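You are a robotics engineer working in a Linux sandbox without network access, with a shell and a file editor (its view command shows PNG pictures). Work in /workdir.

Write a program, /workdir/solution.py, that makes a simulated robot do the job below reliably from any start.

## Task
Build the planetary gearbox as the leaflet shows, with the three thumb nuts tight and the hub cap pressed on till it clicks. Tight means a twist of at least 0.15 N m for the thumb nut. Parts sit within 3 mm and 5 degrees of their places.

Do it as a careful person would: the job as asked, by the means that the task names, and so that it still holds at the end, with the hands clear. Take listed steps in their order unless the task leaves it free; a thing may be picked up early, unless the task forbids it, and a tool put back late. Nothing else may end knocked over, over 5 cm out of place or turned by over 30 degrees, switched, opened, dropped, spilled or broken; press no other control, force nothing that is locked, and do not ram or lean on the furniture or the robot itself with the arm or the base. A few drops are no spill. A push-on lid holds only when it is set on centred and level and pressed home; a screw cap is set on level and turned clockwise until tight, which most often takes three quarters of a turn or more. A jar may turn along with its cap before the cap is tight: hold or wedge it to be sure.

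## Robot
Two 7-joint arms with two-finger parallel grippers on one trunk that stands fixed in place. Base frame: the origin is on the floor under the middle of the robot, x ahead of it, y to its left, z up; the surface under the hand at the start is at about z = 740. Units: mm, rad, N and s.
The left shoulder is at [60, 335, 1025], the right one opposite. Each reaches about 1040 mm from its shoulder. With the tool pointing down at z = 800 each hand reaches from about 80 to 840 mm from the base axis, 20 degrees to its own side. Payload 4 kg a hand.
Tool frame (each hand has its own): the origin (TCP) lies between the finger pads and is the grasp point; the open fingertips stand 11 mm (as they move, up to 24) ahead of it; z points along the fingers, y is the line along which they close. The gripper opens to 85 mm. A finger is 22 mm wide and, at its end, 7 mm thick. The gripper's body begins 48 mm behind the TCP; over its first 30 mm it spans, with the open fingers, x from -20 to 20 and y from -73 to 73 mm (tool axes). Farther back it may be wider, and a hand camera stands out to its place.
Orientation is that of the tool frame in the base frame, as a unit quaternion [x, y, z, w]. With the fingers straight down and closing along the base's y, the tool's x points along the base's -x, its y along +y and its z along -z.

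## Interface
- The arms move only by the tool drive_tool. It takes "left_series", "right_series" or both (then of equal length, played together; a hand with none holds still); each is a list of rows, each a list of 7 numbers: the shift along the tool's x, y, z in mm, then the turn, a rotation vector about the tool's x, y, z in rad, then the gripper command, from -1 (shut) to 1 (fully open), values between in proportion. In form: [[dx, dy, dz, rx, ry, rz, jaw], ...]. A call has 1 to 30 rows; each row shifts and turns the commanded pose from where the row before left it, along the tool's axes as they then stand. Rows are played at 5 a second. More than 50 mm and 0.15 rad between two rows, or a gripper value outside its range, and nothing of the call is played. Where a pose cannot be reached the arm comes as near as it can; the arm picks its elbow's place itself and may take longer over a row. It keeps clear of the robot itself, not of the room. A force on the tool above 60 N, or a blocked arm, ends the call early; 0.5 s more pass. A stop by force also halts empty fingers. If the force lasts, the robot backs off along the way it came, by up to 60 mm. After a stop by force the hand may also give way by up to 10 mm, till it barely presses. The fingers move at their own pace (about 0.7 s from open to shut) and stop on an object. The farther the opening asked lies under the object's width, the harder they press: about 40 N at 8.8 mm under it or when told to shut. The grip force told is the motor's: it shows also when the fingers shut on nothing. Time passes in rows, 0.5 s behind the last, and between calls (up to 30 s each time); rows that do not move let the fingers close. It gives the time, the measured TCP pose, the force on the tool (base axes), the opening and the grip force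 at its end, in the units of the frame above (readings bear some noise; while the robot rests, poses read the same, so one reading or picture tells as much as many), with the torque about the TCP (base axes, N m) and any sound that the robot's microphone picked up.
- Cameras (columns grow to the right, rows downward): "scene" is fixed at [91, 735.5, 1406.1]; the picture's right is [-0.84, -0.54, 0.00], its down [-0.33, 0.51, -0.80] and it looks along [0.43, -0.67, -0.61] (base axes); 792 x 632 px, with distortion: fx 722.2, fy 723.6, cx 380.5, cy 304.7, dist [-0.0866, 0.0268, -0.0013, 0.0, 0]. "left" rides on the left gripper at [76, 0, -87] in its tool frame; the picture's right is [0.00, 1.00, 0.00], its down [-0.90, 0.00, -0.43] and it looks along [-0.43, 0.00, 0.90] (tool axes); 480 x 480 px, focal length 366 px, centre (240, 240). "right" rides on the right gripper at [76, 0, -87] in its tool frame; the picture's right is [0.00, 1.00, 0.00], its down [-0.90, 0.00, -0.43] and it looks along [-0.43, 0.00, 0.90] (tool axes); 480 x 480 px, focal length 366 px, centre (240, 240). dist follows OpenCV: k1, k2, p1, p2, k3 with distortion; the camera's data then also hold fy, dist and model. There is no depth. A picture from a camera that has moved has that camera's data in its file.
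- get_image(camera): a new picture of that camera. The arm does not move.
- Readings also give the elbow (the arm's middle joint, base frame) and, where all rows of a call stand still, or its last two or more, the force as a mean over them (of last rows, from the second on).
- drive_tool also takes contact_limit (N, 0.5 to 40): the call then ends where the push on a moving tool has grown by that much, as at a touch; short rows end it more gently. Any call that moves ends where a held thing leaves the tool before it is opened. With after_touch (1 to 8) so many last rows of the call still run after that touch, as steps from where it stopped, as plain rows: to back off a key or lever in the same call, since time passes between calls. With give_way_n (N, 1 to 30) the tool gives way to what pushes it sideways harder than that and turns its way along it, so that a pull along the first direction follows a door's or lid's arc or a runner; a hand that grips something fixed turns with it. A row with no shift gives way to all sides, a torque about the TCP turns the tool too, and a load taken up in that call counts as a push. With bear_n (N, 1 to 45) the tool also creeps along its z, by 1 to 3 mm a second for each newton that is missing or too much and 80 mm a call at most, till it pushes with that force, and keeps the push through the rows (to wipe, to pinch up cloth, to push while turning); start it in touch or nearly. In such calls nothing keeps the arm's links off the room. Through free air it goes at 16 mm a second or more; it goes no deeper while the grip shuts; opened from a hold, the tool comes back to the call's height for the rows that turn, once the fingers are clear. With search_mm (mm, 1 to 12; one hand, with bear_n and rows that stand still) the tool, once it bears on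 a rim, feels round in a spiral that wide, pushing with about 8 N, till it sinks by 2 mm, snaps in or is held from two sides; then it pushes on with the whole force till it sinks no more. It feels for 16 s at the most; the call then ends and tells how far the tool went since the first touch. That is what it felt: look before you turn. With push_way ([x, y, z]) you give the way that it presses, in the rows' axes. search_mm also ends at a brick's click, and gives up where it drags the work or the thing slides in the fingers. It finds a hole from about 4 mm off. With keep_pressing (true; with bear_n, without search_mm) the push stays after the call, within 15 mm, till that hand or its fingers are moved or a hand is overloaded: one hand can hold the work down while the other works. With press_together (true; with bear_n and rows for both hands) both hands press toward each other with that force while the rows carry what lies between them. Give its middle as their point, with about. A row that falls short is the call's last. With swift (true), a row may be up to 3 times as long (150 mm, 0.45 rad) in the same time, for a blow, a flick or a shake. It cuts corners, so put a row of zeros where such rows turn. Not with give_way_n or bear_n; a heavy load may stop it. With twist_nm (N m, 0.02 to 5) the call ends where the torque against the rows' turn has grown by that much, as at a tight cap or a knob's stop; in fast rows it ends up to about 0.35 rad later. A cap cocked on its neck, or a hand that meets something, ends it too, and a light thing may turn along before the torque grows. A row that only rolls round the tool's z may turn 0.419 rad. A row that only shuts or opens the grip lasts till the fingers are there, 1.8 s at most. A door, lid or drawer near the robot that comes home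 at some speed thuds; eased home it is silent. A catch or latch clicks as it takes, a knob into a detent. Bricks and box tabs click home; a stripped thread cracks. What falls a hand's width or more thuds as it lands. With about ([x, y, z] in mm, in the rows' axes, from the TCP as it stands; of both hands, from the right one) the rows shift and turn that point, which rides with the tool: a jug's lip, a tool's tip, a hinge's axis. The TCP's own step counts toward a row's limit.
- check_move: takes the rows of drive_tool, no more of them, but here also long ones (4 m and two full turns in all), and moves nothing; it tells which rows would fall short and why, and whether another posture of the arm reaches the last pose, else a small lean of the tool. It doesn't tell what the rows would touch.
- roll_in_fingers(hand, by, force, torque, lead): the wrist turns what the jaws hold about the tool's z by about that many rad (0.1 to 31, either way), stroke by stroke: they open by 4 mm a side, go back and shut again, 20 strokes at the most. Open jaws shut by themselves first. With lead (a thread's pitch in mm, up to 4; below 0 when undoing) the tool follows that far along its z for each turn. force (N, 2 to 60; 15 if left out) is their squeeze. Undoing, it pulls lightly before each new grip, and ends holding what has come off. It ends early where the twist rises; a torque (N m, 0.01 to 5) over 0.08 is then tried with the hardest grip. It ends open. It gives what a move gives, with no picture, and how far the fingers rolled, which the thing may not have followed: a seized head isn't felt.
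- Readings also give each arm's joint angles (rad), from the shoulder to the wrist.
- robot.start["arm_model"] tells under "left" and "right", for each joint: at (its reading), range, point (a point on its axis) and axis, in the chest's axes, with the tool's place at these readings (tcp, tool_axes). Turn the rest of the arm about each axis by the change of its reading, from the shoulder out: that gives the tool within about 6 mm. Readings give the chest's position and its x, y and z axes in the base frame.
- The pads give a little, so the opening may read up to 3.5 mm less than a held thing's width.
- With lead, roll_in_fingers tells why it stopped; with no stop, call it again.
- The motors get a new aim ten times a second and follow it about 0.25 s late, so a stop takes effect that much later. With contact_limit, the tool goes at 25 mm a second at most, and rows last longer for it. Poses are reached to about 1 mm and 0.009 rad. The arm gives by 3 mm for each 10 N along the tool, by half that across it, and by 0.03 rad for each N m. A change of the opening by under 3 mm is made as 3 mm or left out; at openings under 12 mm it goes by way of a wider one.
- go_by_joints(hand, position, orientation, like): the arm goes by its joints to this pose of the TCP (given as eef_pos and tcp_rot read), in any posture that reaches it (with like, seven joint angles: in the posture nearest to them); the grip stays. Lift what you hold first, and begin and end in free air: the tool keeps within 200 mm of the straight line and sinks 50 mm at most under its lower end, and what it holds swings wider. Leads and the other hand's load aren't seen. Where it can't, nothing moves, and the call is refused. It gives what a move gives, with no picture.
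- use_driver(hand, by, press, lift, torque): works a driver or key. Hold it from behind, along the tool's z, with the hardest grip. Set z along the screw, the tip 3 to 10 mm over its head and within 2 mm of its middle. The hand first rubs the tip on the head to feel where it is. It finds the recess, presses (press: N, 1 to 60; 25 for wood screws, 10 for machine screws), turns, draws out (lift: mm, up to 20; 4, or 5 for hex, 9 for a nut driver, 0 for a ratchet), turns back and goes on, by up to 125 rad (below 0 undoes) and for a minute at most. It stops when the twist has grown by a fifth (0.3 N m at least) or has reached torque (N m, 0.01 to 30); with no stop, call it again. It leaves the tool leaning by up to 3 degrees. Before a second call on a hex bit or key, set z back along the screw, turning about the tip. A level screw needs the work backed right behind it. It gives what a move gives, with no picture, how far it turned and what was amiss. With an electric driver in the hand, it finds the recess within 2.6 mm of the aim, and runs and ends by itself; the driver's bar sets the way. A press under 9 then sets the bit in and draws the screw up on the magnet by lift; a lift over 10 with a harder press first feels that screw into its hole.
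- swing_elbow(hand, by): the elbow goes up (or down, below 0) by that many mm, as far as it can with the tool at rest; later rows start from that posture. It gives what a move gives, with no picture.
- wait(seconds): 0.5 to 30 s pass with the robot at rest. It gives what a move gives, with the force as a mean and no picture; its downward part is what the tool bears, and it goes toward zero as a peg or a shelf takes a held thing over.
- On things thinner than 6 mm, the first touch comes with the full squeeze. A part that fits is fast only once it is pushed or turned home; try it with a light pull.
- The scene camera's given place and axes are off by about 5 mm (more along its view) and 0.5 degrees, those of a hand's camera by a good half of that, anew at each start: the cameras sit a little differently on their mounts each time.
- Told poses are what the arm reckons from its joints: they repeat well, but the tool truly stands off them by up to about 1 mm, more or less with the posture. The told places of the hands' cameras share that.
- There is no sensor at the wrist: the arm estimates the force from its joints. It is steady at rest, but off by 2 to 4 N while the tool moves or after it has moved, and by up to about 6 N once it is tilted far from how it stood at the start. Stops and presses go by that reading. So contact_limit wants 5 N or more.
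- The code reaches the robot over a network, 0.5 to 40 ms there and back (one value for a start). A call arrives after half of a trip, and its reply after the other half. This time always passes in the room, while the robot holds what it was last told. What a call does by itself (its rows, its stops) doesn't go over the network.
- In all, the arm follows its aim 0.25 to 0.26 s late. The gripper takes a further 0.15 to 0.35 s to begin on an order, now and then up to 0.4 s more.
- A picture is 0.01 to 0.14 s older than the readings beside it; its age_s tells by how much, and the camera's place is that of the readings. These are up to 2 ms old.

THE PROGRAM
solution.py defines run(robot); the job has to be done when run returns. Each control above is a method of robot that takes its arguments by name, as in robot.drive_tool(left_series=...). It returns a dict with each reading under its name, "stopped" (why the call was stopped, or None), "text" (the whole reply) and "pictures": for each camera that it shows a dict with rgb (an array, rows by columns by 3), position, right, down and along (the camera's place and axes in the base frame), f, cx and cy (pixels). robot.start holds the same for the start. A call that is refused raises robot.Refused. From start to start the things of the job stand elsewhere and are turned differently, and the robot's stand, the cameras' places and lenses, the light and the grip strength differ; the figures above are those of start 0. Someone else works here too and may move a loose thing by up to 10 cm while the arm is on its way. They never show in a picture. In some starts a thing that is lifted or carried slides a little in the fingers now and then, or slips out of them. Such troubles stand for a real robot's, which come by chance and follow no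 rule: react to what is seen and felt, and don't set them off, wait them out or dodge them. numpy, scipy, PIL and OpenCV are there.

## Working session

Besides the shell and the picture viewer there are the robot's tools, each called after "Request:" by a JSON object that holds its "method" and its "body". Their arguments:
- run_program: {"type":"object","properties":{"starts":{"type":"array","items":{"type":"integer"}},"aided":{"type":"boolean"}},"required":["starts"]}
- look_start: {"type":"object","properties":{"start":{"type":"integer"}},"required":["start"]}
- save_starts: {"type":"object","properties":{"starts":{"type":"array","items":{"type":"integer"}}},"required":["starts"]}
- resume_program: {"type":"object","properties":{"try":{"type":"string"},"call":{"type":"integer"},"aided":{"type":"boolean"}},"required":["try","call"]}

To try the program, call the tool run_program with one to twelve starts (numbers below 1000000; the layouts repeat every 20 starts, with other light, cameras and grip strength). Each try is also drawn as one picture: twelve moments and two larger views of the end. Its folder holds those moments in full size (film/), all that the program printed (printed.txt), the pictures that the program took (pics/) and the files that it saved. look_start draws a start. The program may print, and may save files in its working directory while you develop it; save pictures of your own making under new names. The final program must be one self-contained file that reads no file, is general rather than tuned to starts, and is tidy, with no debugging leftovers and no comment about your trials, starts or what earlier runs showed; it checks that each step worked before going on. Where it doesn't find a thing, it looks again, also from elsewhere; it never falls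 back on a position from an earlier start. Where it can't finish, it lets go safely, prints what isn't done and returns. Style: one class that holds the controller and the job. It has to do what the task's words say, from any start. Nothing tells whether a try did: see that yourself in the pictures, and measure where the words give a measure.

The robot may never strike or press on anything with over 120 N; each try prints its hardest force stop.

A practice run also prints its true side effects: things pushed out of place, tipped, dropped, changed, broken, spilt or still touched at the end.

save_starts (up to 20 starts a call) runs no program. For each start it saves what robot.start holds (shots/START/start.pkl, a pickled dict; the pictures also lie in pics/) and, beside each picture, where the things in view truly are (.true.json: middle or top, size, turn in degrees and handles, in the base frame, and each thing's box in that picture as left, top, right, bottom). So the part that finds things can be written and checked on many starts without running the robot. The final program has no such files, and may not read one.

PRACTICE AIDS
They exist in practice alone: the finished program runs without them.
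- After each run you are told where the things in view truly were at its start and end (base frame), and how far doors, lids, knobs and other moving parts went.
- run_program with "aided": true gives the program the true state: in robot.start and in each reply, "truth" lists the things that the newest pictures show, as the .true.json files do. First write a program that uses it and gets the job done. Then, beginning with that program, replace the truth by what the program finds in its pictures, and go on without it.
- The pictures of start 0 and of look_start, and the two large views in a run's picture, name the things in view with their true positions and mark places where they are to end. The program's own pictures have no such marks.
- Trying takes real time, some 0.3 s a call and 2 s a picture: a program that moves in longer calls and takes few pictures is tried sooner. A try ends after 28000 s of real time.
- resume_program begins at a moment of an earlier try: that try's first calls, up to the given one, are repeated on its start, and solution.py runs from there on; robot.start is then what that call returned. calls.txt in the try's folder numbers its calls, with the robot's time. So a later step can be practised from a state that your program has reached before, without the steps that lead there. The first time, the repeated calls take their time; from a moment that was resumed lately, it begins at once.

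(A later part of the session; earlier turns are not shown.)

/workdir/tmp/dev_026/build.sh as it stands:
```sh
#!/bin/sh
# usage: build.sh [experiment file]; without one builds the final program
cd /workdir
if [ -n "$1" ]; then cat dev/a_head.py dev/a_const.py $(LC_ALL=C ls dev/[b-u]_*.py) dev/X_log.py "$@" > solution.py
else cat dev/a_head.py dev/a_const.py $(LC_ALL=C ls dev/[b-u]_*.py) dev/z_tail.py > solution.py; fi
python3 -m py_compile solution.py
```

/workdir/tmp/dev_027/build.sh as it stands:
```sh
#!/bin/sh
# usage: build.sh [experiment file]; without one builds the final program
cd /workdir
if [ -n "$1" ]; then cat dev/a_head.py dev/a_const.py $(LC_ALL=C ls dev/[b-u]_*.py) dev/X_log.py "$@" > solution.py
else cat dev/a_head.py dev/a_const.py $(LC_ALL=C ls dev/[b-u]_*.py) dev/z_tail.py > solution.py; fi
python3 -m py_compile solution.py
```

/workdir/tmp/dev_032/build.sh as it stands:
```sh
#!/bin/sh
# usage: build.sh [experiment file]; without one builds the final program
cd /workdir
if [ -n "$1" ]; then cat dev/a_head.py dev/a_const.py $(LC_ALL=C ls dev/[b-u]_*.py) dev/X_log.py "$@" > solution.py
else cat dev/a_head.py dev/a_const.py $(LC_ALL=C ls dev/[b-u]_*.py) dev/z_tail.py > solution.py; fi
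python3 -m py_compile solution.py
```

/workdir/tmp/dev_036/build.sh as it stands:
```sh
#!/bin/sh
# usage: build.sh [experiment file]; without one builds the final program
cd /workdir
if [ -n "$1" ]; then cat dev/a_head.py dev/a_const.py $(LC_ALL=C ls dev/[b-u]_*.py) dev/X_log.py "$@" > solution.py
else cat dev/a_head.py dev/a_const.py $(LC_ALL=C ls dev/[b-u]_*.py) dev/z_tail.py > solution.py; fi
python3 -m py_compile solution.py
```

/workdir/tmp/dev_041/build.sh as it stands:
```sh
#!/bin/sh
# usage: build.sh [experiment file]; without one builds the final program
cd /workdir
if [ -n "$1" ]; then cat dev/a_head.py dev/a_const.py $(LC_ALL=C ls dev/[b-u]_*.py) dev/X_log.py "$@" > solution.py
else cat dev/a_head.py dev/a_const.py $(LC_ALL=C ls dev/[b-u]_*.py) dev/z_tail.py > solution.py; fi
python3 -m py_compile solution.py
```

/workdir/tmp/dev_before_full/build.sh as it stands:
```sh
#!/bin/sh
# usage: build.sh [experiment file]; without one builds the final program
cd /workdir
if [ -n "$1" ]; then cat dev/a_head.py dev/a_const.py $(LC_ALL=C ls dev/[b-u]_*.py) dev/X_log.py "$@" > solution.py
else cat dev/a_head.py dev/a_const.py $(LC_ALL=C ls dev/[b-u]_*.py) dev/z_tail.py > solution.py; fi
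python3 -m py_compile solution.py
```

```bash
cd /workdir && cat dev/h_place.py dev/j_job.py dev/z_tail.py
```

```text
    # ------------------------------------------------------------------ fitting parts

    def phase(self, seat):
        """How the part has to be turned on the plate to mesh with those that are there."""
        gears = [(np.arctan2(pose[1, 3], pose[0, 3]), self.yaw(pose)) for name, pose in self.built if name == "planet"]
        sun = next((self.yaw(pose) for name, pose in self.built if name == "sun"), 0.0)
        if seat.name == "planet":
            return 2 * np.arctan2(seat.y, seat.x) - sun + np.pi / 12
        if seat.name == "ring":
            return np.angle(sum(np.exp(36j * (at + (turn - at) / 3 + np.pi / 36)) for at, turn in gears)) / 36
        return 0.0

    def placing(self, hand, seat, held):
        """The best of the poses in the plate's frame that seat the part, and its cost."""
        count = {"planet": 12, "spider": 3}.get(seat.name, 36)
        turns = self.phase(seat) + 2 * np.pi * np.arange(count) / count
        targets = np.array([self.pose((seat.x, seat.y, seat.z), turn * UP) for turn in turns])
        tools = targets @ np.linalg.inv(held)
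        across = tools[:, :2, 3] if GRIPS[seat.name].middle else tools[:, :2, 1]
        askew = self.wrap(np.degrees(np.arctan2(across[:, 1], across[:, 0])) - seat.across, seat.period or 1)
        world = self.plate @ tools
        body = self.hand_points(20, 20)
        costs = self.strain(hand, self.lifted(world, max(HOVER - seat.z, 10)))
        costs += (askew / 12) ** 2 + self.crowding(world, body[body[:, 2] < -45])
        return targets[costs.argmin()], costs.min()

    def track_plate(self, view, others=()):
        """Brings the plate's pose up to date as this view has it. Returns whether it was seen."""
        others = self.gearbox()[1:] + list(others)
        fit = self.fit("plate", self.plate, [view], (1.5, 1.5, 0.7, 0.002, 0.002, 0.01), (4, 3, 2, 1.5, 1, 1), others)
        if fit.support < 0.55:
            fit = self.best([fit, self.fit("plate", self.plate, [view], (6, 6, 0.7, 0.002, 0.002, 0.08),
                                           (14, 10, 7, 5, 3, 2, 1.5, 1, 1), others)])
        if fit.support > SURE:
            self.plate = fit.pose
        return fit.support > SURE

    def gap(self, hand, target):
        """How far the held part still stands above its seat."""
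        return (self.tool(hand) @ self.held.pose - self.plate @ target)[2, 3]

    def over(self, target, z):
        """The tool's pose with the held part's foot at this height over the plate's underside."""
        return self.lifted(self.plate @ target @ np.linalg.inv(self.held.pose), z - target[2, 3])

    def sight(self, hand, seat, target):
        """Measures the held part and the plate in one picture. Returns the part's target."""
        view = self.look(hand)
        self.measure_held(view)
        if not self.track_plate(view, [(seat.name, view.tool @ self.held.pose)]):
            raise Setback("the plate is not where it was")
        if seat.name not in ("planet", "ring", "spider"):
            target = target @ self.spin(self.yaw(np.linalg.inv(self.plate @ target) @ view.tool @ self.held.pose))
        return target

    def lower(self, hand, seat, target):
        """Lowers the held part till it touches, slowly where it enters and where it ends."""
        levels = np.r_[np.arange(seat.entry + 1, seat.entry - 5, -1.5), seat.z + np.arange(7.5, -4, -1.5)]
        levels = np.unique(levels[levels < seat.z + self.gap(hand, target)].round(1))[::-1]
        self.move(hand, *(self.over(target, z) for z in levels), step=4, contact_limit=self.touch_limit(hand))

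    def wriggle(self, hand, seat, target):
        """Turns a toothed part under a light push till it drops in."""
        stuck = self.gap(hand, target)
        for angle in WRIGGLES.get(seat.name, ()):
            target = target @ self.spin(angle)
            self.move(hand, self.over(target, seat.z + self.gap(hand, target)), rest=2, bear_n=6)
            if self.gap(hand, target) < stuck - 2.5:
                return self.lower(hand, seat, target)

    def insert(self, hand, seat):
        """Brings the held part to its seat and leaves it there."""
        target, _ = self.placing(hand, seat, self.held.pose)
        if seat.name == "nut":
            turn = self.wrist_turn(hand, self.over(target, HOVER))[2]
            target = target @ self.spin(self.stroke_start(hand, seat) - turn)
        if not self.reach(hand, self.over(target, max(HOVER, seat.entry + 10))):
            raise Setback("the gearbox is out of reach")
        for attempt, nudge in enumerate(NUDGES):
            target = self.sight(hand, seat, target)
            aim = self.pose(self.plate[:3, :3].T @ self.tool(hand)[:3, :3] @ (*nudge, 0)) @ target
            if not attempt:
                self.move(hand, self.over(aim, max(HOVER - 6, seat.entry + 3)))
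            self.steer(hand, self.over(aim, seat.entry + 3), step=5, contact_limit=self.touch_limit(hand))
            self.lower(hand, seat, aim)
            if self.gap(hand, target) > seat.play and (attempt or seat.name == "wheel"):
                self.wriggle(hand, seat, aim)
            if self.gap(hand, target) < seat.play and self.gap(hand, self.sight(hand, seat, target)) < seat.play + 0.7:
                break
            back = seat.entry + 5 - seat.z - self.gap(hand, target)
            self.move(hand, self.lifted(self.aim[hand], back), step=5, rest=1)
        else:
            raise Setback(f"the {seat.name} does not go home")
        width, self.held = self.held.width, None
        if seat.name == "nut":
            self.stroke(hand, STROKE)
        self.let_go(hand, width + 8)

    def turned_as(self, place, pose):
        """The upright pose at this place in the plate's frame, turned like the given one on the table."""
        return self.pose(place, self.yaw(np.linalg.inv(self.plate) @ pose) * UP)

    def follow_gears(self, view):
        """Notes how the sun and the planets are turned."""
        for k, (name, pose) in enumerate(self.built):
            if name in ("sun", "planet"):
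                others = self.gearbox()
                _, at = others.pop(k + 1)
                fit = self.best(self.fit(name, at @ self.spin(turn), [view], (0.3, 0.3, 0.3, 0.003, 0.003, 0.1),
                                         (3, 2, 1.5, 1), others) for turn in (0, -0.17, 0.17))
                self.built[k] = name, self.turned_as(pose[:3, 3], fit.pose)

    def review(self, seat):
        """Looks whether the part sits in its seat, and notes it as built if so. Returns it if it is stuck above."""
        def support(fit):
            if seat.name != "spacer":
                return fit.support
            top = self.carry(fit.pose, np.c_[self.polygon(5.8), np.full(72, 18)])
            column, row = self.project(view, top).round().astype(int).clip(0, len(view.light) - 1).T
            return fit.support * min(self.mask(view, "grey")[row, column].mean() / 0.7, 1) ** 2

        view = self.view_gearbox((seat.x, seat.y, seat.z), (-10, 0, 95), (-1.2, 1.2))
        turns = (0,) if seat.name == "spider" else self.turns(seat.name)
        guesses = [self.plate @ self.pose((seat.x, seat.y, z), (self.phase(seat) + turn) * UP)
                   for z in np.arange(seat.z, seat.entry + 4, 3.5) for turn in turns]
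        fits = [self.fit(seat.name, guess, [view], (0.5, 0.5, 2, 0.03, 0.03, 0.1), (3, 2, 1.5, 1, 1), self.gearbox())
                for guess in guesses]
        low = [fit for fit in fits if fit.pose[2, 3] - self.plate[2, 3] < seat.z + seat.play + 0.5]
        best, seated = max(fits, key=support), max(low, key=support, default=None)
        if seated and support(seated) > max(seat.proof, 0.85 * support(best)):
            self.built.append((seat.name, self.turned_as((seat.x, seat.y, seat.z), seated.pose)))
            best = None
        self.follow_gears(view)
        if best and support(best) > max(seat.proof, SEEN + 0.1):
            return Part(seat.name, best.pose, best.support, view.hand)
        return None

    # ------------------------------------------------------------------ the job

    def look_round(self):
        """Finds the plate, learns on it how each camera sits, and maps the table."""
        for hand in SIDE:
            self.set_posture(hand)
        self.find_plate()
        close, wide = {}, {}
        for hand in (self.working, OTHER[self.working]):
            close[hand], wide[hand] = self.calibrate(hand), self.overview(hand)
        wood, seen = self.wood_map([view for hand in SIDE for view in close[hand] + wide[hand]])
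        self.chart_table(wood, seen)
        self.boards = [self.find_board(hand, wide[hand]) for hand in SIDE]
        self.chart_ground(wood)
        for hand in SIDE:
            self.survey(wide[hand])

    def free_hand(self):
        """Lifts the working hand clear, and sets down on the table what it holds. Returns where, or None."""
        hand, place = self.working, None
        try:
            if not self.held and 5 < self.width(hand) < 77:
                self.move(hand, opening=self.width(hand) + 8, rest=1)
            self.move(hand, self.lifted(self.aim[hand], max(self.rise(hand, self.aim[hand]), 0)), step=6)
            if self.held:
                name = self.held.name
                goal, _ = self.set_down(hand, name, self.held.pose)
                self.put_down(hand, goal)
                place = self.middle_of(name, goal)
        except Setback as setback:
            print(setback)
            self.let_go(hand, self.width(hand) + 10)
        return place

    def bring(self, part, seat):
        """Brings the part to its seat, or first to a better place. Returns where to look for it if it is not seated."""
        try:
            plan = self.choose_plan(part, seat)
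            if not self.pick(plan.part, plan.hold):
                return self.middle_of(part.name, part.pose)
            if plan.seats:
                self.insert(plan.hold.hand, seat)
            else:
                self.put_down(plan.hold.hand, plan.goal)
            return self.middle_of(part.name, plan.goal)
        except Setback as setback:
            print(setback)
            below = self.tool(self.working)[:3, 3] * (1, 1, 0) + BOARD_TOP * UP
            place = self.free_hand()
            return below if place is None else place

    def install(self, seat):
        """Finds a part for this seat and fits it."""
        count, earlier = len(self.built), self.gearbox_views(seat.name)
        part = self.locate(seat.name)
        self.bad_grasps = []
        for _ in range(TRIES):
            place = self.bring(part, seat)
            part = self.review(seat)
            if len(self.built) > count:
                return
            part = (self.find_fallen(seat.name, earlier) or part or self.inspect(seat.name, place, 70)
                    or self.locate(seat.name))
        raise Unfinished(f"a {seat.name} could not be fitted")

    def fasten(self, seat):
        """Tightens a nut or presses the cap home. Returns whether that is done and the part is still seen there."""
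        count, fast = len(self.built), True
        try:
            (self.screw_down if seat.name == "nut" else self.snap_cap)(seat)
        except Setback as setback:
            print(setback)
            self.free_hand()
            fast = False
        self.built.pop()
        self.review(seat)
        return fast and len(self.built) == count

    def do_step(self, number):
        """Does one step of the leaflet. Returns whether its part is fast where it has to be."""
        seat = LEAFLET[number]
        for _ in range(5):
            if len(self.built) == number:
                self.snug, self.clicked = None, False
                self.install(seat)
            if seat.name not in ("nut", "cap") or self.fasten(seat):
                return True
        if len(self.built) == number:
            raise Unfinished(f"a {seat.name} does not stay in its place")
        return False

    def withdraw(self):
        """Lets go of everything and takes both hands back to where they began."""
        self.free_hand()
        for hand in (self.working, OTHER[self.working]):
            self.travel(hand, self.upright(hand, self.robot.start[hand + "_eef_pos"]), opening=85)

    def build(self):
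        """Works through the leaflet, and ends with the hands clear."""
        undone = []
        try:
            self.look_round()
            for number, seat in enumerate(LEAFLET):
                if not self.do_step(number):
                    undone.append(f"a {seat.name} is not known to be fast")
        except Exception as trouble:  # whatever it is, the hands still have to let go and withdraw
            print(trouble)
        undone += [f"a {seat.name} is not fitted" for seat in LEAFLET[len(self.built):]]
        print("Not done: " + "; ".join(undone) if undone else "The gearbox is built.")
        self.withdraw()


def run(robot):
    GearboxBuilder(robot).build()
```

```bash
cd /workdir && cat dev/i_fasten.py; cat tmp/t78.py
```

```text
    # ------------------------------------------------------------------ the nuts and the cap

    def stroke_start(self, hand, seat):
        """The wrist's turn from which it can make a whole clockwise stroke over this seat."""
        x, y, _ = self.carry(self.plate, (seat.x, seat.y, 0)) - self.shoulder(hand)
        return min(np.arctan2(y, x) + SIDE[hand] * 0.85 + STROKE / 2, 2.6)

    def insist(self, hand, poses):
        """Plays these poses, whether or not the work lets the tool follow them."""
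        if self.drive(hand, poses):
            self.aim[hand] = self.tool(hand)
            raise Setback("the arm was stopped")

    def roll(self, hand, angle):
        """Turns the tool about its own axis, clockwise as seen from behind it."""
        count = int(abs(angle) / 0.41) + 1
        self.insist(hand, [self.aim[hand] @ self.spin(angle * (k + 1) / count) for k in range(count)])

    def stroke(self, hand, angle, opening=LIGHT_GRIP):
        """Shuts the fingers on the nut between them and turns it."""
        self.opening[hand] = opening
        self.insist(hand, [self.aim[hand], self.lifted(self.aim[hand], -0.1 - THREAD_PITCH * angle / (2 * np.pi))])
        self.roll(hand, angle)

    def watch_nut(self, hand, seat, heights=(0,)):
        """Measures the nut on its pin, at about one of these heights over its seat. Returns its height and turn."""
        view, slack = self.look(hand), (0.2, 0.2, 1.5 if len(heights) > 1 else 0.2, 0.005, 0.005, 0.2)
        if not self.track_plate(view):
            raise Setback("the plate is not where it was")
        guesses = [self.plate @ self.pose((seat.x, seat.y, seat.z + z), (0, 0, turn))
                   for z in heights for turn in self.turns("nut")]
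        best = self.best(self.fit("nut", guess, [view], slack, (3, 2, 1.5, 1, 1)) for guess in guesses)
        if best.support < SEEN:
            raise Setback("the nut is not seen on its pin")
        seen = np.linalg.inv(self.plate) @ best.pose
        self.built[-1] = "nut", self.pose((seat.x, seat.y, seen[2, 3]), (0, 0, self.yaw(seen)))
        return seen[2, 3], self.yaw(seen)

    def over_seat(self, hand, seat, z, width, turn):
        """The tool's pose on the seat's axis, with its fingertips at this height over the plate's underside."""
        return self.upright(hand, self.carry(self.plate, (seat.x, seat.y, z + self.tip(width))), turn)

    def turn_nut(self, hand, seat, z, angle, opening, offset=(0, 0, 0)):
        """Takes the nut at this height by its sides, turns it, and goes back open. Returns the grip force."""
        grip = GRIPS["nut"]
        tool = self.over_seat(hand, seat, z + grip.levels[0], grip.width, self.stroke_start(hand, seat))
        if self.steer(hand, self.pose(offset) @ tool, 0.6, step=5, contact_limit=9):
            raise Setback("the fingers touch something beside the nut")
        self.stroke(hand, angle, opening)
        force = self.reading[hand + "_grasp_force"]
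        self.move(hand, opening=ROUND_NUT, rest=1)
        self.roll(hand, -angle)
        return force

    def run_down(self, hand, seat):
        """Spins the nut down its thread with a light grip till that slips. Returns the nut's turn and twist there.

        A stroke is an odd number of half knurls long, so that the pictures tell whether the nut has followed.
        """
        pins, turns, offset, opening, force = [], [], np.zeros(3), LIGHT_GRIP, 0.0
        for _ in range(26):
            z, turn = self.watch_nut(hand, seat, (0, 2.5, 5, 7))
            turns.append(turn)
            pins.append(self.carry(self.plate, (seat.x, seat.y, 0)) * (1, 1, 0))
            turned = np.abs(self.wrap(np.array(turns[-3:]) - turn, KNURL_STEP))
            if z < seat.z + 1 and len(turns) > 2 and turned.max() < KNURL_STEP / 8:
                return turn, SLIP_LEVER * force
            if len(pins) > 1:  # a stroke off the pin's axis drags the plate along
                offset = np.clip(offset - 0.4 * (pins[-1] - pins[-2]), -1.5, 1.5)
            knurls = max((z - seat.z - 0.1) / THREAD_PITCH * 2 * np.pi // KNURL_STEP, 1)
            force = self.turn_nut(hand, seat, z, min((knurls + 0.5) * KNURL_STEP, STROKE), opening, offset)
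            if force < 12:
                turns, opening = [], opening - 1
        raise Setback("the nut does not go down its thread")

    def twist(self, hand, seat):
        """How tight the nut is, by how far it has gone on since the light grip slipped on it."""
        turn, twist = self.snug
        gone_on = self.wrap(turn - self.watch_nut(hand, seat)[1] - KNURL_STEP / 3, KNURL_STEP) + KNURL_STEP / 3
        return twist + NUT_STIFFNESS * gone_on

    def press_on(self, hand, tool, force):
        """Sets the shut fingertips on what lies just under this pose, and presses with the force."""
        self.move(hand, self.lifted(self.aim[hand], max(tool[2, 3] + 6 - self.aim[hand][2, 3], 0)), step=8)
        self.move(hand, self.lifted(tool, 6), rest=1)
        self.move(hand, opening=0, rest=1)
        self.steer(hand, self.lifted(tool, 2))
        for _ in range(9):
            if self.bear(hand, tool, force, 0) < 1.5:
                break
        if self.reading[hand + "_force"][2] < 0.6 * force:
            raise Setback("the fingers find nothing to press on")

    def bear(self, hand, tool, force, angle):
        """Keeps the fingertips upright on this pose with the force, and turns them by the angle.

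        Returns how much deeper the arm aims for that.
        """
        here, aim, push = self.tool(hand), self.aim[hand], self.reading[hand + "_force"][2]
        astray, inward = (here - tool)[:3, 3] * (1, 1, 0), (self.shoulder(hand) - tool[:3, 3]) * (1, 1, 0)
        if np.linalg.norm(astray) > 6 or here[2, 3] < tool[2, 3] - 6:
            raise Setback("the fingers do not stay on the part")
        depth = min((0.2 if angle else 0.55) * (force - push), 8, ARM_GIVE - np.linalg.norm((here - aim)[:3, 3]))
        shift = depth * (0.19 * inward / np.linalg.norm(inward) - UP)
        shift -= astray * max(1 - 1.2 / (np.linalg.norm(astray) + 1e-9), 0)
        lean = 0.6 * np.cross(here[:3, 2], tool[:3, 2]) * (push > 10)
        axes = self.pose(turn=aim[:3, :3])
        self.insist(hand, [self.pose(aim[:3, 3] + shift * s, lean * s) @ axes @ self.spin(angle * s)
                           for s in (0.5, 1, 1)])
        return depth

    def ease_off(self, hand, tool):
        """Takes the push away and lifts the fingertips over this pose."""
        turn = self.wrist_turn(hand, self.aim[hand])[2]
        self.move(hand, self.upright(hand, tool[:3, 3] + 8 * UP, turn), step=9, rest=1)

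    def wring(self, hand, seat, turn):
        """Twists the nut under the pressed fingertips, which hold more twist than a weak grip does."""
        tool = self.over_seat(hand, seat, seat.z + self.models["nut"].height, 0, turn)
        self.press_on(hand, tool, NUT_PRESS)
        for _ in range(4):
            self.bear(hand, tool, NUT_PRESS, np.radians(15))
            if self.beside(self.tool(hand)[:3, 3], tool[:3, 3]) > 4.5:
                break
        self.ease_off(hand, tool)
        self.move(hand, opening=ROUND_NUT, rest=1)

    def screw_down(self, seat):
        """Runs the nut down, and tightens it with the hardest grip and, if that is too weak, under a push."""
        hand = self.nearer_hand(self.carry(self.plate, (seat.x, seat.y, HOVER + 30)))
        start = self.stroke_start(hand, seat)
        if not self.reach(hand, self.over_seat(hand, seat, HOVER + 8, ROUND_NUT, start), opening=ROUND_NUT):
            raise Setback("the nut is out of reach")
        self.snug = self.snug or self.run_down(hand, seat)
        for back in (None, None, 1.57, 0, 0.8, 2.3):
            missing = WELL_TIGHT - self.twist(hand, seat)
            if missing < 0:
                return
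            if back is None:
                self.turn_nut(hand, seat, seat.z, 1.5 * missing / NUT_STIFFNESS + 0.1, 0)
            else:
                self.wring(hand, seat, start - back)
        if self.twist(hand, seat) < TIGHT:
            raise Setback("the nut is not tight")

    def snap_cap(self, seat):
        hand = self.nearer_hand(self.carry(self.plate, (0, 0, seat.z + 50)))
        tool = self.over_seat(hand, seat, seat.z + self.models["cap"].height + 1, 0, 0)
        if not self.reach(hand, self.lifted(tool, 15), opening=0):
            raise Setback("the cap is out of reach")
        self.press_on(hand, tool, CAP_PRESS)
        self.ease_off(hand, tool)
        if not self.clicked:
            raise Setback("the cap has not clicked")
import re,glob,sys
from collections import Counter
picks=Counter(); slips=Counter()
for run in sorted(sum((glob.glob('runs/'+p) for p in sys.argv[1:]),[])):
    name=None; L=open(run+'/trace.txt').read().split('\n'); kind=''; grip=''; stop=''; n=0
    for i,l in enumerate(L):
        if re.fullmatch(r'[a-z]+',l): name=l
        m=re.match(r'  plan (\w+) (\w+) cost (\S+) .*in tool (\[.*?\])',l)
        if m: kind=m[2]; plan=f'{m[1]} {m[2]} {m[4]}'; stop=''
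        m=re.match(r'  pick v\d+ True w (\S+) grip (\S+)',l)
        if m: picks[name,kind]+=1; grip=m[2]; n+=1
        m=re.search(r'#(\d+) t(\d+).*pos(\[.*?\]).*row (\d+).*left the tool',l)
        if m: stop=f'#{m[1]} {m[3]} row {m[4]}'
        if 'not in the fingers' in l:
            slips[name,kind]+=1
            nxt=next((x for x in L[i+1:i+14] if re.match(r'  (inspect|fallen) v\d+ .*tilt',x)),'')
            print(run[5:],name,'pick',n,plan,'grip',grip,stop,'->',re.sub(r'.*\[','[',nxt)[:40])
print({k:(slips[k],v) for k,v in sorted(picks.items())})
```

```bash
cd /workdir && sh dev/build.sh && tail -8 solution.py && wc -l solution.py && grep -n "open(\|pickle\|truth\|trace" solution.py; cp solution.py tmp/final_045.py
```

```text
            print(trouble)
        undone += [f"a {seat.name} is not fitted" for seat in LEAFLET[len(self.built):]]
        print("Not done: " + "; ".join(undone) if undone else "The gearbox is built.")
        self.withdraw()


def run(robot):
    GearboxBuilder(robot).build()
1842 solution.py
```

Request:
{"method": "run_program", "body": {"starts": [120,121,122,123,124,125,126,127,128,129,130,131]}}

```text
start 120: the program ran to its end; ended at 1344 s after 1022 calls; force stops 0; side effects: none; picture: runs/045_start120/film.png
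truly, at the start (base frame, mm): gearbox plate middle [608.0, 38.0, 766.0], turned 82.0 degrees; ball bearing middle [405.0, 390.0, 758.0], turned -90.0 degrees; ball bearing middle [405.0, 330.0, 758.0], turned -90.0 degrees; ball bearing middle [405.0, 270.0, 758.0], turned -90.0 degrees; ball bearing middle [405.0, 210.0, 758.0], turned -90.0 degrees; planet gear middle [621.0, 431.0, 756.0], turned -62.0 degrees; gear spacer middle [536.0, 459.0, 749.0], turned 119.0 degrees; planet gear middle [452.0, 282.0, 756.0], turned 9.0 degrees; gear spacer middle [527.0, 201.0, 758.0], turned -127.0 degrees; planet gear middle [475.0, 220.0, 756.0], turned -68.0 degrees; gear spacer middle [560.0, 261.0, 758.0], turned -104.0 degrees; sun gear middle [451.0, 378.0, 761.0], turned -84.0 degrees; ring gear middle [577.0, -175.0, 756.0], turned -92.0 degrees; spider plate middle [599.0, -307.0, 758.0], turned -70.0 degrees; hand wheel middle [335.0, -321.0, 763.0], turned -144.0 degrees; thumb nut middle [400.0, -88.0, 751.0], turned -65.0 degrees
truly, at the end (base frame, mm): gearbox plate middle [609.0, 40.0, 766.0], turned 79.0 degrees; planet gear middle [621.0, 6.0, 757.0], turned -66.0 degrees; gear spacer middle [633.0, 67.0, 766.0], turned 78.0 degrees; planet gear middle [633.0, 67.0, 757.0], turned -7.0 degrees; planet gear middle [574.0, 47.0, 757.0], turned -6.0 degrees; gear spacer middle [574.0, 46.0, 766.0], turned -24.0 degrees; sun gear middle [609.0, 40.0, 762.0], turned -121.0 degrees; ring gear middle [609.0, 40.0, 757.0], turned -45.0 degrees; spider plate middle [615.0, 47.0, 779.0], turned -41.0 degrees; hand wheel middle [609.0, 40.0, 787.0], turned -123.0 degrees; thumb nut middle [574.0, 47.0, 790.0], turned 69.0 degrees; thumb nut middle [633.0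, 67.0, 790.0], turned -142.0 degrees; thumb nut middle [621.0, 6.0, 790.0], turned -12.0 degrees; hub cap middle [609.0, 40.0, 815.0], turned -68.0 degrees; parts board middle [510.0, -230.0, 756.0], turned -90.0 degrees; parts board middle [510.0, 300.0, 750.0], turned -90.0 degrees
The gearbox is built.

start 121: the program ran to its end; ended at 1506 s after 1128 calls; force stops 0; side effects: none; picture: runs/045_start121/film.png
truly, at the start (base frame, mm): gearbox plate middle [607.0, 94.0, 766.0], turned -86.0 degrees; ball bearing middle [455.0, 440.0, 758.0], turned -90.0 degrees; ball bearing middle [455.0, 380.0, 758.0], turned -90.0 degrees; ball bearing middle [455.0, 320.0, 758.0], turned -90.0 degrees; ball bearing middle [455.0, 260.0, 758.0], turned -90.0 degrees; planet gear middle [509.0, 420.0, 756.0], turned 163.0 degrees; gear spacer middle [550.0, 482.0, 758.0], turned 54.0 degrees; planet gear middle [571.0, 298.0, 756.0], turned 117.0 degrees; gear spacer middle [600.0, 237.0, 758.0], turned 12.0 degrees; planet gear middle [516.0, 226.0, 756.0], turned -170.0 degrees; gear spacer middle [621.0, 305.0, 758.0], turned 151.0 degrees; sun gear middle [667.0, 368.0, 761.0], turned 21.0 degrees; ring gear middle [605.0, -93.0, 756.0], turned -177.0 degrees; spider plate middle [649.0, -257.0, 758.0], turned -70.0 degrees; hand wheel middle [494.0, -334.0, 761.0], turned -163.0 degrees; thumb nut middle [501.0, -79.0, 756.0], turned 28.0 degrees
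truly, at the end (base frame, mm): gearbox plate middle [605.0, 95.0, 766.0], turned -90.0 degrees; planet gear middle [588.0, 64.0, 757.0], turned 95.0 degrees; gear spacer middle [641.0, 96.0, 766.0], turned 145.0 degrees; planet gear middle [586.0, 126.0, 757.0], turned 65.0 degrees; planet gear middle [640.0, 96.0, 757.0], turned -83.0 degrees; sun gear middle [605.0, 95.0, 762.0], turned 12.0 degrees; ring gear middle [605.0, 96.0, 757.0], turned -122.0 degrees; spider plate middle [600.0, 104.0, 779.0], turned 30.0 degrees; hand wheel middle [605.0, 95.0, 787.0], turned -103.0 degrees; thumb nut middle [587.0, 64.0, 790.0], turned 148.0 degrees; thumb nut middle [586.0, 126.0, 790.0], turned 16.0 degrees; thumb nut middle [641.0, 96.0, 790.0], turned -15.0 degrees; hub cap middle [605.0, 95.0, 814.0], turned 165.0 degrees; parts board middle [560.0, -180.0, 756.0], turned -90.0 degrees; parts board middle [559.0, 350.0, 750.0], turned -90.0 degrees; leaflet middle [879.0, 58.0, 873.0], turned -97.0 degrees
The gearbox is built.

start 122: the program ran to its end; ended at 1248 s after 939 calls; force stops 0; side effects: none; picture: runs/045_start122/film.png
truly, at the start (base frame, mm): gearbox plate middle [570.0, -104.0, 766.0], turned -93.0 degrees; ball bearing middle [405.0, 240.0, 758.0], turned -90.0 degrees; ball bearing middle [405.0, 180.0, 758.0], turned -90.0 degrees; ball bearing middle [405.0, 120.0, 758.0], turned -90.0 degrees; ball bearing middle [405.0, 60.0, 758.0], turned -90.0 degrees; planet gear middle [584.0, 231.0, 756.0], turned -68.0 degrees; gear spacer middle [624.0, 308.0, 749.0], turned -154.0 degrees; planet gear middle [475.0, 150.0, 756.0], turned -79.0 degrees; gear spacer middle [539.0, 109.0, 758.0], turned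 -115.0 degrees; planet gear middle [419.0, -52.0, 747.0], turned 137.0 degrees; gear spacer middle [572.0, 47.0, 758.0], turned -118.0 degrees; sun gear middle [532.0, 309.0, 752.0], turned 89.0 degrees; ring gear middle [529.0, -295.0, 756.0], turned 164.0 degrees; spider plate middle [599.0, -457.0, 758.0], turned -70.0 degrees; hand wheel middle [445.0, -543.0, 763.0], turned -170.0 degrees; thumb nut middle [371.0, -264.0, 756.0], turned -59.0 degrees
truly, at the end (base frame, mm): gearbox plate middle [572.0, -107.0, 766.0], turned -95.0 degrees; planet gear middle [557.0, -74.0, 757.0], turned -109.0 degrees; gear spacer middle [607.0, -110.0, 766.0], turned -70.0 degrees; planet gear middle [551.0, -136.0, 757.0], turned -81.0 degrees; planet gear middle [608.0, -111.0, 757.0], turned 40.0 degrees; sun gear middle [572.0, -107.0, 762.0], turned 84.0 degrees; ring gear middle [571.0, -107.0, 757.0], turned 154.0 degrees; spider plate middle [580.0, -109.0, 779.0], turned -95.0 degrees; hand wheel middle [573.0, -107.0, 787.0], turned -156.0 degrees; thumb nut middle [551.0, -137.0, 790.0], turned -35.0 degrees; thumb nut middle [607.0, -111.0, 790.0], turned 84.0 degrees; thumb nut middle [557.0, -75.0, 790.0], turned 2.0 degrees; hub cap middle [573.0, -107.0, 814.0], turned 171.0 degrees; parts board middle [510.0, -380.0, 756.0], turned -90.0 degrees; parts board middle [510.0, 150.0, 750.0], turned -90.0 degrees; leaflet middle [829.0, -194.0, 873.0], turned -83.0 degrees
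the bearing is not in the fingers
The gearbox is built.

start 123: the program ran to its end; ended at 1757 s after 1277 calls; force stops 0; side effects: none; picture: runs/045_start123/film.png
truly, at the start (base frame, mm): gearbox plate middle [647.0, -23.0, 766.0], turned -83.0 degrees; ball bearing middle [436.0, 334.0, 758.0], turned -91.0 degrees; ball bearing middle [434.0, 274.0, 758.0], turned -91.0 degrees; ball bearing middle [433.0, 214.0, 758.0], turned -91.0 degrees; ball bearing middle [432.0, 154.0, 758.0], turned -91.0 degrees; planet gear middle [491.0, 336.0, 756.0], turned 75.0 degrees; gear spacer middle [687.0, 389.0, 747.0], turned 169.0 degrees; planet gear middle [529.0, 251.0, 756.0], turned 165.0 degrees; gear spacer middle [474.0, 237.0, 758.0], turned -6.0 degrees; planet gear middle [474.0, -7.0, 747.0], turned 18.0 degrees; gear spacer middle [608.0, 157.0, 758.0], turned -70.0 degrees; sun gear middle [611.0, 301.0, 761.0], turned 17.0 degrees; ring gear middle [575.0, -219.0, 756.0], turned -86.0 degrees; spider plate middle [663.0, -351.0, 758.0], turned -70.0 degrees; hand wheel middle [539.0, -359.0, 772.0], turned -90.0 degrees; thumb nut middle [439.0, -144.0, 756.0], turned 5.0 degrees
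truly, at the end (base frame, mm): gearbox plate middle [647.0, -26.0, 766.0], turned -83.0 degrees; planet gear middle [683.0, -22.0, 757.0], turned -169.0 degrees; gear spacer middle [633.0, -60.0, 766.0], turned 176.0 degrees; planet gear middle [625.0, 2.0, 757.0], turned 130.0 degrees; gear spacer middle [683.0, -22.0, 766.0], turned -60.0 degrees; planet gear middle [633.0, -60.0, 757.0], turned -18.0 degrees; gear spacer middle [626.0, 2.0, 766.0], turned -63.0 degrees; sun gear middle [647.0, -26.0, 762.0], turned 20.0 degrees; ring gear middle [647.0, -27.0, 757.0], turned -146.0 degrees; spider plate middle [656.0, -26.0, 779.0], turned -83.0 degrees; hand wheel middle [647.0, -26.0, 787.0], turned -95.0 degrees; thumb nut middle [626.0, 2.0, 790.0], turned 81.0 degrees; thumb nut middle [633.0, -59.0, 790.0], turned 45.0 degrees; thumb nut middle [683.0, -22.0, 790.0], turned -15.0 degrees; hub cap middle [647.0, -26.0, 814.0], turned -127.0 degrees; parts board middle [538.0, 243.0, 750.0], turned -91.0 degrees
the bearing is not in the fingers
the cap is not in the fingers
The gearbox is built.

start 124: the program ran to its end; ended at 1416 s after 1051 calls; force stops 0; side effects: none; picture: runs/045_start124/film.png
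truly, at the start (base frame, mm): gearbox plate middle [448.0, -64.0, 766.0], turned -89.0 degrees; ball bearing middle [336.0, 307.0, 758.0], turned -95.0 degrees; ball bearing middle [330.0, 248.0, 758.0], turned -95.0 degrees; ball bearing middle [325.0, 188.0, 758.0], turned -95.0 degrees; ball bearing middle [320.0, 128.0, 758.0], turned -95.0 degrees; planet gear middle [475.0, 321.0, 756.0], turned -138.0 degrees; gear spacer middle [341.0, 339.0, 758.0], turned -179.0 degrees; planet gear middle [380.0, 193.0, 756.0], turned 155.0 degrees; gear spacer middle [283.0, 130.0, 758.0], turned -39.0 degrees; planet gear middle [423.0, 120.0, 756.0], turned 54.0 degrees; gear spacer middle [466.0, 189.0, 758.0], turned -116.0 degrees; sun gear middle [284.0, 290.0, 759.0], turned 171.0 degrees; ring gear middle [412.0, -242.0, 756.0], turned 26.0 degrees; spider plate middle [499.0, -407.0, 758.0], turned -70.0 degrees; hand wheel middle [302.0, -496.0, 763.0], turned 164.0 degrees; thumb nut middle [300.0, -230.0, 756.0], turned -90.0 degrees
truly, at the end (base frame, mm): gearbox plate middle [443.0, -63.0, 766.0], turned -94.0 degrees; planet gear middle [428.0, -30.0, 757.0], turned -107.0 degrees; gear spacer middle [479.0, -65.0, 766.0], turned 87.0 degrees; planet gear middle [479.0, -65.0, 757.0], turned 100.0 degrees; gear spacer middle [423.0, -92.0, 766.0], turned -132.0 degrees; planet gear middle [423.0, -92.0, 757.0], turned 72.0 degrees; gear spacer middle [428.0, -30.0, 766.0], turned -88.0 degrees; sun gear middle [444.0, -62.0, 762.0], turned 83.0 degrees; ring gear middle [443.0, -63.0, 757.0], turned -44.0 degrees; spider plate middle [452.0, -63.0, 779.0], turned -94.0 degrees; hand wheel middle [444.0, -62.0, 787.0], turned -163.0 degrees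; thumb nut middle [428.0, -30.0, 790.0], turned 40.0 degrees; thumb nut middle [479.0, -65.0, 790.0], turned 32.0 degrees; thumb nut middle [423.0, -92.0, 790.0], turned 95.0 degrees; hub cap middle [444.0, -62.0, 815.0], turned 100.0 degrees; parts board middle [410.0, -330.0, 756.0], turned -90.0 degrees
The gearbox is built.

start 125: the program ran to its end; ended at 1282 s after 998 calls; force stops 0; side effects: none; picture: runs/045_start125/film.png
truly, at the start (base frame, mm): gearbox plate middle [561.0, -62.0, 766.0], turned 89.0 degrees; ball bearing middle [355.0, 290.0, 758.0], turned -90.0 degrees; ball bearing middle [355.0, 230.0, 758.0], turned -90.0 degrees; ball bearing middle [355.0, 170.0, 758.0], turned -90.0 degrees; ball bearing middle [355.0, 110.0, 758.0], turned -90.0 degrees; planet gear middle [446.0, 216.0, 756.0], turned 159.0 degrees; gear spacer middle [519.0, 265.0, 758.0], turned 77.0 degrees; planet gear middle [524.0, 71.0, 756.0], turned -168.0 degrees; gear spacer middle [495.0, 210.0, 758.0], turned -90.0 degrees; planet gear middle [395.0, -69.0, 747.0], turned 41.0 degrees; gear spacer middle [587.0, 68.0, 758.0], turned -156.0 degrees; sun gear middle [555.0, 317.0, 761.0], turned 95.0 degrees; ring gear middle [465.0, -234.0, 756.0], turned -6.0 degrees; spider plate middle [549.0, -407.0, 758.0], turned -70.0 degrees; hand wheel middle [343.0, -473.0, 763.0], turned 98.0 degrees; thumb nut middle [306.0, -196.0, 750.0], turned 171.0 degrees
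truly, at the end (base frame, mm): gearbox plate middle [559.0, -60.0, 766.0], turned 88.0 degrees; planet gear middle [578.0, -30.0, 757.0], turned 72.0 degrees; gear spacer middle [523.0, -59.0, 766.0], turned 133.0 degrees; planet gear middle [523.0, -59.0, 757.0], turned -79.0 degrees; gear spacer middle [576.0, -92.0, 766.0], turned -62.0 degrees; planet gear middle [576.0, -92.0, 757.0], turned 73.0 degrees; gear spacer middle [578.0, -30.0, 766.0], turned 171.0 degrees; sun gear middle [559.0, -60.0, 762.0], turned 90.0 degrees; ring gear middle [560.0, -60.0, 757.0], turned -12.0 degrees; spider plate middle [564.0, -52.0, 779.0], turned -32.0 degrees; hand wheel middle [559.0, -60.0, 787.0], turned 95.0 degrees; thumb nut middle [578.0, -30.0, 790.0], turned -26.0 degrees; thumb nut middle [576.0, -92.0, 790.0], turned -16.0 degrees; thumb nut middle [523.0, -59.0, 790.0], turned -12.0 degrees; hub cap middle [559.0, -60.0, 814.0], turned -134.0 degrees; parts board middle [460.0, -330.0, 756.0], turned -90.0 degrees
The gearbox is built.

start 126: the program ran to its end; ended at 1316 s after 994 calls; force stops 0; side effects: none; picture: runs/045_start126/film.png
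truly, at the start (base frame, mm): gearbox plate middle [522.0, -5.0, 766.0], turned -80.0 degrees; ball bearing middle [333.0, 344.0, 758.0], turned -92.0 degrees; ball bearing middle [331.0, 284.0, 758.0], turned -92.0 degrees; ball bearing middle [329.0, 224.0, 758.0], turned -92.0 degrees; ball bearing middle [327.0, 164.0, 758.0], turned -92.0 degrees; planet gear middle [547.0, 374.0, 756.0], turned 11.0 degrees; gear spacer middle [580.0, 293.0, 758.0], turned 11.0 degrees; planet gear middle [392.0, 259.0, 756.0], turned -163.0 degrees; gear spacer middle [447.0, 224.0, 758.0], turned 117.0 degrees; planet gear middle [380.0, -47.0, 747.0], turned 45.0 degrees; gear spacer middle [477.0, 121.0, 758.0], turned -6.0 degrees; sun gear middle [441.0, 344.0, 761.0], turned 112.0 degrees; ring gear middle [530.0, -202.0, 756.0], turned 152.0 degrees; spider plate middle [548.0, -357.0, 758.0], turned -70.0 degrees; hand wheel middle [331.0, -449.0, 763.0], turned 140.0 degrees; thumb nut middle [350.0, -180.0, 756.0], turned -90.0 degrees
truly, at the end (base frame, mm): gearbox plate middle [519.0, -9.0, 766.0], turned -83.0 degrees; planet gear middle [505.0, -43.0, 757.0], turned 2.0 degrees; gear spacer middle [497.0, 19.0, 766.0], turned 47.0 degrees; planet gear middle [554.0, -5.0, 757.0], turned 121.0 degrees; gear spacer middle [505.0, -43.0, 766.0], turned 94.0 degrees; planet gear middle [497.0, 19.0, 757.0], turned 95.0 degrees; gear spacer middle [555.0, -5.0, 766.0], turned -91.0 degrees; sun gear middle [519.0, -9.0, 762.0], turned 56.0 degrees; ring gear middle [518.0, -10.0, 757.0], turned 101.0 degrees; spider plate middle [528.0, -9.0, 779.0], turned -83.0 degrees; hand wheel middle [519.0, -9.0, 787.0], turned 172.0 degrees; thumb nut middle [497.0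, 19.0, 790.0], turned 12.0 degrees; thumb nut middle [555.0, -5.0, 790.0], turned -160.0 degrees; thumb nut middle [505.0, -42.0, 790.0], turned -25.0 degrees; hub cap middle [519.0, -9.0, 815.0], turned -110.0 degrees; parts board middle [435.0, 250.0, 750.0], turned -92.0 degrees
The gearbox is built.

start 127: the program ran to its end; ended at 1517 s after 1131 calls; force stops 0; side effects: none; picture: runs/045_start127/film.png
truly, at the start (base frame, mm): gearbox plate middle [486.0, 84.0, 766.0], turned -92.0 degrees; ball bearing middle [305.0, 440.0, 758.0], turned -90.0 degrees; ball bearing middle [305.0, 380.0, 758.0], turned -90.0 degrees; ball bearing middle [305.0, 320.0, 758.0], turned -90.0 degrees; ball bearing middle [305.0, 260.0, 758.0], turned -90.0 degrees; planet gear middle [278.0, 515.0, 747.0], turned 60.0 degrees; gear spacer middle [466.0, 508.0, 749.0], turned -134.0 degrees; planet gear middle [463.0, 224.0, 756.0], turned -1.0 degrees; gear spacer middle [271.0, 342.0, 758.0], turned -148.0 degrees; planet gear middle [328.0, 168.0, 747.0], turned 136.0 degrees; gear spacer middle [479.0, 351.0, 758.0], turned 92.0 degrees; sun gear middle [549.0, 507.0, 752.0], turned 34.0 degrees; ring gear middle [463.0, -90.0, 756.0], turned 83.0 degrees; spider plate middle [502.0, -256.0, 758.0], turned -71.0 degrees; hand wheel middle [391.0, -220.0, 772.0], turned 22.0 degrees; thumb nut middle [326.0, -86.0, 756.0], turned -50.0 degrees
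truly, at the end (base frame, mm): gearbox plate middle [485.0, 85.0, 766.0], turned -97.0 degrees; planet gear middle [520.0, 81.0, 757.0], turned 97.0 degrees; planet gear middle [463.0, 57.0, 757.0], turned -52.0 degrees; planet gear middle [471.0, 118.0, 757.0], turned 158.0 degrees; gear spacer middle [471.0, 118.0, 766.0], turned 54.0 degrees; sun gear middle [485.0, 86.0, 762.0], turned 23.0 degrees; ring gear middle [485.0, 85.0, 757.0], turned 133.0 degrees; spider plate middle [494.0, 84.0, 779.0], turned -97.0 degrees; hand wheel middle [485.0, 86.0, 787.0], turned 20.0 degrees; thumb nut middle [463.0, 56.0, 790.0], turned 3.0 degrees; thumb nut middle [471.0, 118.0, 790.0], turned -127.0 degrees; thumb nut middle [521.0, 80.0, 790.0], turned 110.0 degrees; hub cap middle [485.0, 86.0, 814.0], turned 53.0 degrees; parts board middle [415.0, -177.0, 756.0], turned -91.0 degrees; parts board middle [410.0, 350.0, 750.0], turned -90.0 degrees; leaflet middle [732.0, 200.0, 873.0], turned -88.0 degrees
The gearbox is built.

start 128: the program ran to its end; ended at 1581 s after 1180 calls; force stops 0; side effects: none; picture: runs/045_start128/film.png
truly, at the start (base frame, mm): gearbox plate middle [531.0, 33.0, 766.0], turned -108.0 degrees; ball bearing middle [355.0, 390.0, 758.0], turned -90.0 degrees; ball bearing middle [355.0, 330.0, 758.0], turned -90.0 degrees; ball bearing middle [355.0, 270.0, 758.0], turned -90.0 degrees; ball bearing middle [355.0, 210.0, 758.0], turned -90.0 degrees; planet gear middle [415.0, 453.0, 752.0], turned 91.0 degrees; gear spacer middle [327.0, 453.0, 749.0], turned 152.0 degrees; planet gear middle [425.0, 300.0, 756.0], turned -79.0 degrees; gear spacer middle [292.0, 301.0, 747.0], turned -90.0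 degrees; planet gear middle [377.0, 68.0, 747.0], turned 108.0 degrees; gear spacer middle [499.0, 259.0, 758.0], turned 139.0 degrees; sun gear middle [598.0, 438.0, 759.0], turned -38.0 degrees; ring gear middle [530.0, -154.0, 756.0], turned -6.0 degrees; spider plate middle [549.0, -307.0, 758.0], turned -70.0 degrees; hand wheel middle [425.0, -397.0, 763.0], turned 94.0 degrees; thumb nut middle [305.0, -184.0, 749.0], turned -107.0 degrees
truly, at the end (base frame, mm): gearbox plate middle [528.0, 31.0, 766.0], turned -111.0 degrees; planet gear middle [561.0, 18.0, 757.0], turned 155.0 degrees; planet gear middle [522.0, 66.0, 757.0], turned -54.0 degrees; planet gear middle [500.0, 8.0, 757.0], turned 64.0 degrees; sun gear middle [528.0, 31.0, 762.0], turned -63.0 degrees; ring gear middle [527.0, 31.0, 757.0], turned -87.0 degrees; spider plate middle [536.0, 28.0, 779.0], turned -111.0 degrees; hand wheel middle [528.0, 31.0, 787.0], turned 113.0 degrees; thumb nut middle [561.0, 18.0, 790.0], turned 36.0 degrees; thumb nut middle [522.0, 67.0, 790.0], turned -1.0 degrees; thumb nut middle [500.0, 9.0, 790.0], turned -5.0 degrees; hub cap middle [528.0, 31.0, 814.0], turned -61.0 degrees; parts board middle [460.0, 300.0, 750.0], turned -90.0 degrees; parts board middle [460.0, -230.0, 756.0], turned -90.0 degrees; leaflet middle [772.0, 49.0, 873.0], turned -89.0 degrees
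The gearbox is built.

start 129: the program ran to its end; ended at 1409 s after 988 calls; force stops 0; side effects: none; picture: runs/045_start129/film.png
truly, at the start (base frame, mm): gearbox plate middle [574.0, 107.0, 766.0], turned 82.0 degrees; ball bearing middle [405.0, 440.0, 758.0], turned -90.0 degrees; ball bearing middle [405.0, 380.0, 758.0], turned -90.0 degrees; ball bearing middle [405.0, 320.0, 758.0], turned -90.0 degrees; ball bearing middle [405.0, 260.0, 758.0], turned -90.0 degrees; planet gear middle [459.0, 479.0, 756.0], turned 85.0 degrees; gear spacer middle [370.0, 384.0, 758.0], turned 147.0 degrees; planet gear middle [475.0, 350.0, 756.0], turned -79.0 degrees; gear spacer middle [550.0, 320.0, 758.0], turned -134.0 degrees; planet gear middle [433.0, 49.0, 747.0], turned -94.0 degrees; gear spacer middle [369.0, 351.0, 758.0], turned -163.0 degrees; sun gear middle [625.0, 385.0, 761.0], turned 77.0 degrees; ring gear middle [510.0, -84.0, 756.0], turned 72.0 degrees; spider plate middle [599.0, -257.0, 758.0], turned -70.0 degrees; hand wheel middle [350.0, -347.0, 763.0], turned 84.0 degrees; thumb nut middle [366.0, -62.0, 756.0], turned -134.0 degrees
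truly, at the end (base frame, mm): gearbox plate middle [573.0, 107.0, 766.0], turned 81.0 degrees; planet gear middle [586.0, 74.0, 757.0], turned 107.0 degrees; planet gear middle [538.0, 112.0, 757.0], turned 15.0 degrees; planet gear middle [596.0, 135.0, 757.0], turned -136.0 degrees; sun gear middle [572.0, 107.0, 762.0], turned 73.0 degrees; ring gear middle [574.0, 107.0, 757.0], turned 4.0 degrees; spider plate middle [576.0, 99.0, 779.0], turned -158.0 degrees; hand wheel middle [572.0, 107.0, 787.0], turned 77.0 degrees; thumb nut middle [596.0, 135.0, 790.0], turned -40.0 degrees; thumb nut middle [538.0, 113.0, 790.0], turned -13.0 degrees; thumb nut middle [586.0, 74.0, 790.0], turned -4.0 degrees; hub cap middle [572.0, 108.0, 815.0], turned -77.0 degrees; parts board middle [510.0, -180.0, 756.0], turned -90.0 degrees; parts board middle [509.0, 350.0, 750.0], turned -90.0 degrees; leaflet middle [810.0, 79.0, 873.0], turned -80.0 degrees
the spacer is not in the fingers
The gearbox is built.

start 130: the program ran to its end; ended at 1329 s after 957 calls; force stops 0; side effects: none; picture: runs/045_start130/film.png
truly, at the start (base frame, mm): gearbox plate middle [644.0, 25.0, 766.0], turned -19.0 degrees; ball bearing middle [455.0, 390.0, 758.0], turned -90.0 degrees; ball bearing middle [455.0, 330.0, 758.0], turned -90.0 degrees; ball bearing middle [455.0, 270.0, 758.0], turned -90.0 degrees; ball bearing middle [455.0, 210.0, 758.0], turned -90.0 degrees; planet gear middle [655.0, 315.0, 756.0], turned -119.0 degrees; gear spacer middle [635.0, 384.0, 758.0], turned -20.0 degrees; planet gear middle [525.0, 300.0, 756.0], turned -79.0 degrees; gear spacer middle [663.0, 167.0, 758.0], turned -52.0 degrees; planet gear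 middle [528.0, 202.0, 756.0], turned -56.0 degrees; gear spacer middle [584.0, 262.0, 758.0], turned 12.0 degrees; sun gear middle [677.0, 377.0, 761.0], turned 92.0 degrees; ring gear middle [560.0, -175.0, 756.0], turned -86.0 degrees; spider plate middle [648.0, -307.0, 758.0], turned -70.0 degrees; hand wheel middle [436.0, -357.0, 772.0], turned 104.0 degrees; thumb nut middle [405.0, -187.0, 749.0], turned -157.0 degrees
truly, at the end (base frame, mm): gearbox plate middle [640.0, 25.0, 766.0], turned -21.0 degrees; planet gear middle [652.0, 59.0, 757.0], turned -160.0 degrees; gear spacer middle [663.0, -3.0, 766.0], turned 11.0 degrees; planet gear middle [604.0, 18.0, 757.0], turned 169.0 degrees; gear spacer middle [652.0, 58.0, 766.0], turned -82.0 degrees; planet gear middle [663.0, -3.0, 757.0], turned -41.0 degrees; gear spacer middle [604.0, 18.0, 766.0], turned -73.0 degrees; sun gear middle [640.0, 25.0, 762.0], turned 76.0 degrees; ring gear middle [640.0, 24.0, 757.0], turned -12.0 degrees; spider plate middle [643.0, 33.0, 779.0], turned -21.0 degrees; hand wheel middle [641.0, 25.0, 787.0], turned -168.0 degrees; thumb nut middle [604.0, 19.0, 790.0], turned 10.0 degrees; thumb nut middle [663.0, -3.0, 790.0], turned 31.0 degrees; thumb nut middle [653.0, 58.0, 790.0], turned 36.0 degrees; hub cap middle [640.0, 24.0, 815.0], turned -112.0 degrees; parts board middle [559.0, 300.0, 750.0], turned -90.0 degrees
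the ring is not in the fingers
The gearbox is built.

start 131: the program ran to its end; ended at 1312 s after 975 calls; force stops 0; side effects: none; picture: runs/045_start131/film.png
truly, at the start (base frame, mm): gearbox plate middle [593.0, -49.0, 766.0], turned -18.0 degrees; ball bearing middle [455.0, 290.0, 758.0], turned -90.0 degrees; ball bearing middle [455.0, 230.0, 758.0], turned -90.0 degrees; ball bearing middle [455.0, 170.0, 758.0], turned -90.0 degrees; ball bearing middle [455.0, 110.0, 758.0], turned -90.0 degrees; planet gear middle [515.0, 331.0, 756.0], turned -4.0 degrees; gear spacer middle [661.0, 287.0, 758.0], turned 84.0 degrees; planet gear middle [508.0, 192.0, 756.0], turned -14.0 degrees; gear spacer middle [712.0, 79.0, 749.0], turned -124.0 degrees; planet gear middle [525.0, 95.0, 756.0], turned 44.0 degrees; gear spacer middle [618.0, 162.0, 758.0], turned 163.0 degrees; sun gear middle [594.0, 345.0, 758.0], turned 147.0 degrees; ring gear middle [597.0, -271.0, 756.0], turned -92.0 degrees; spider plate middle [671.0, -412.0, 758.0], turned -76.0 degrees; hand wheel middle [500.0, -450.0, 772.0], turned 173.0 degrees; thumb nut middle [481.0, -190.0, 756.0], turned -41.0 degrees
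truly, at the end (base frame, mm): gearbox plate middle [591.0, -48.0, 766.0], turned -19.0 degrees; planet gear middle [556.0, -54.0, 757.0], turned -85.0 degrees; gear spacer middle [614.0, -75.0, 766.0], turned 126.0 degrees; planet gear middle [602.0, -14.0, 757.0], turned -23.0 degrees; gear spacer middle [603.0, -13.0, 766.0], turned -144.0 degrees; planet gear middle [614.0, -75.0, 757.0], turned 97.0 degrees; gear spacer middle [556.0, -54.0, 766.0], turned 84.0 degrees; sun gear middle [591.0, -47.0, 762.0], turned 151.0 degrees; ring gear middle [590.0, -47.0, 757.0], turned -15.0 degrees; spider plate middle [597.0, -54.0, 779.0], turned -139.0 degrees; hand wheel middle [591.0, -47.0, 787.0], turned -151.0 degrees; thumb nut middle [603.0, -14.0, 790.0], turned 3.0 degrees; thumb nut middle [556.0, -55.0, 790.0], turned -14.0 degrees; thumb nut middle [615.0, -75.0, 790.0], turned -18.0 degrees; hub cap middle [591.0, -47.0, 814.0], turned 178.0 degrees; parts board middle [559.0, 200.0, 750.0], turned -90.0 degrees
The gearbox is built.
```

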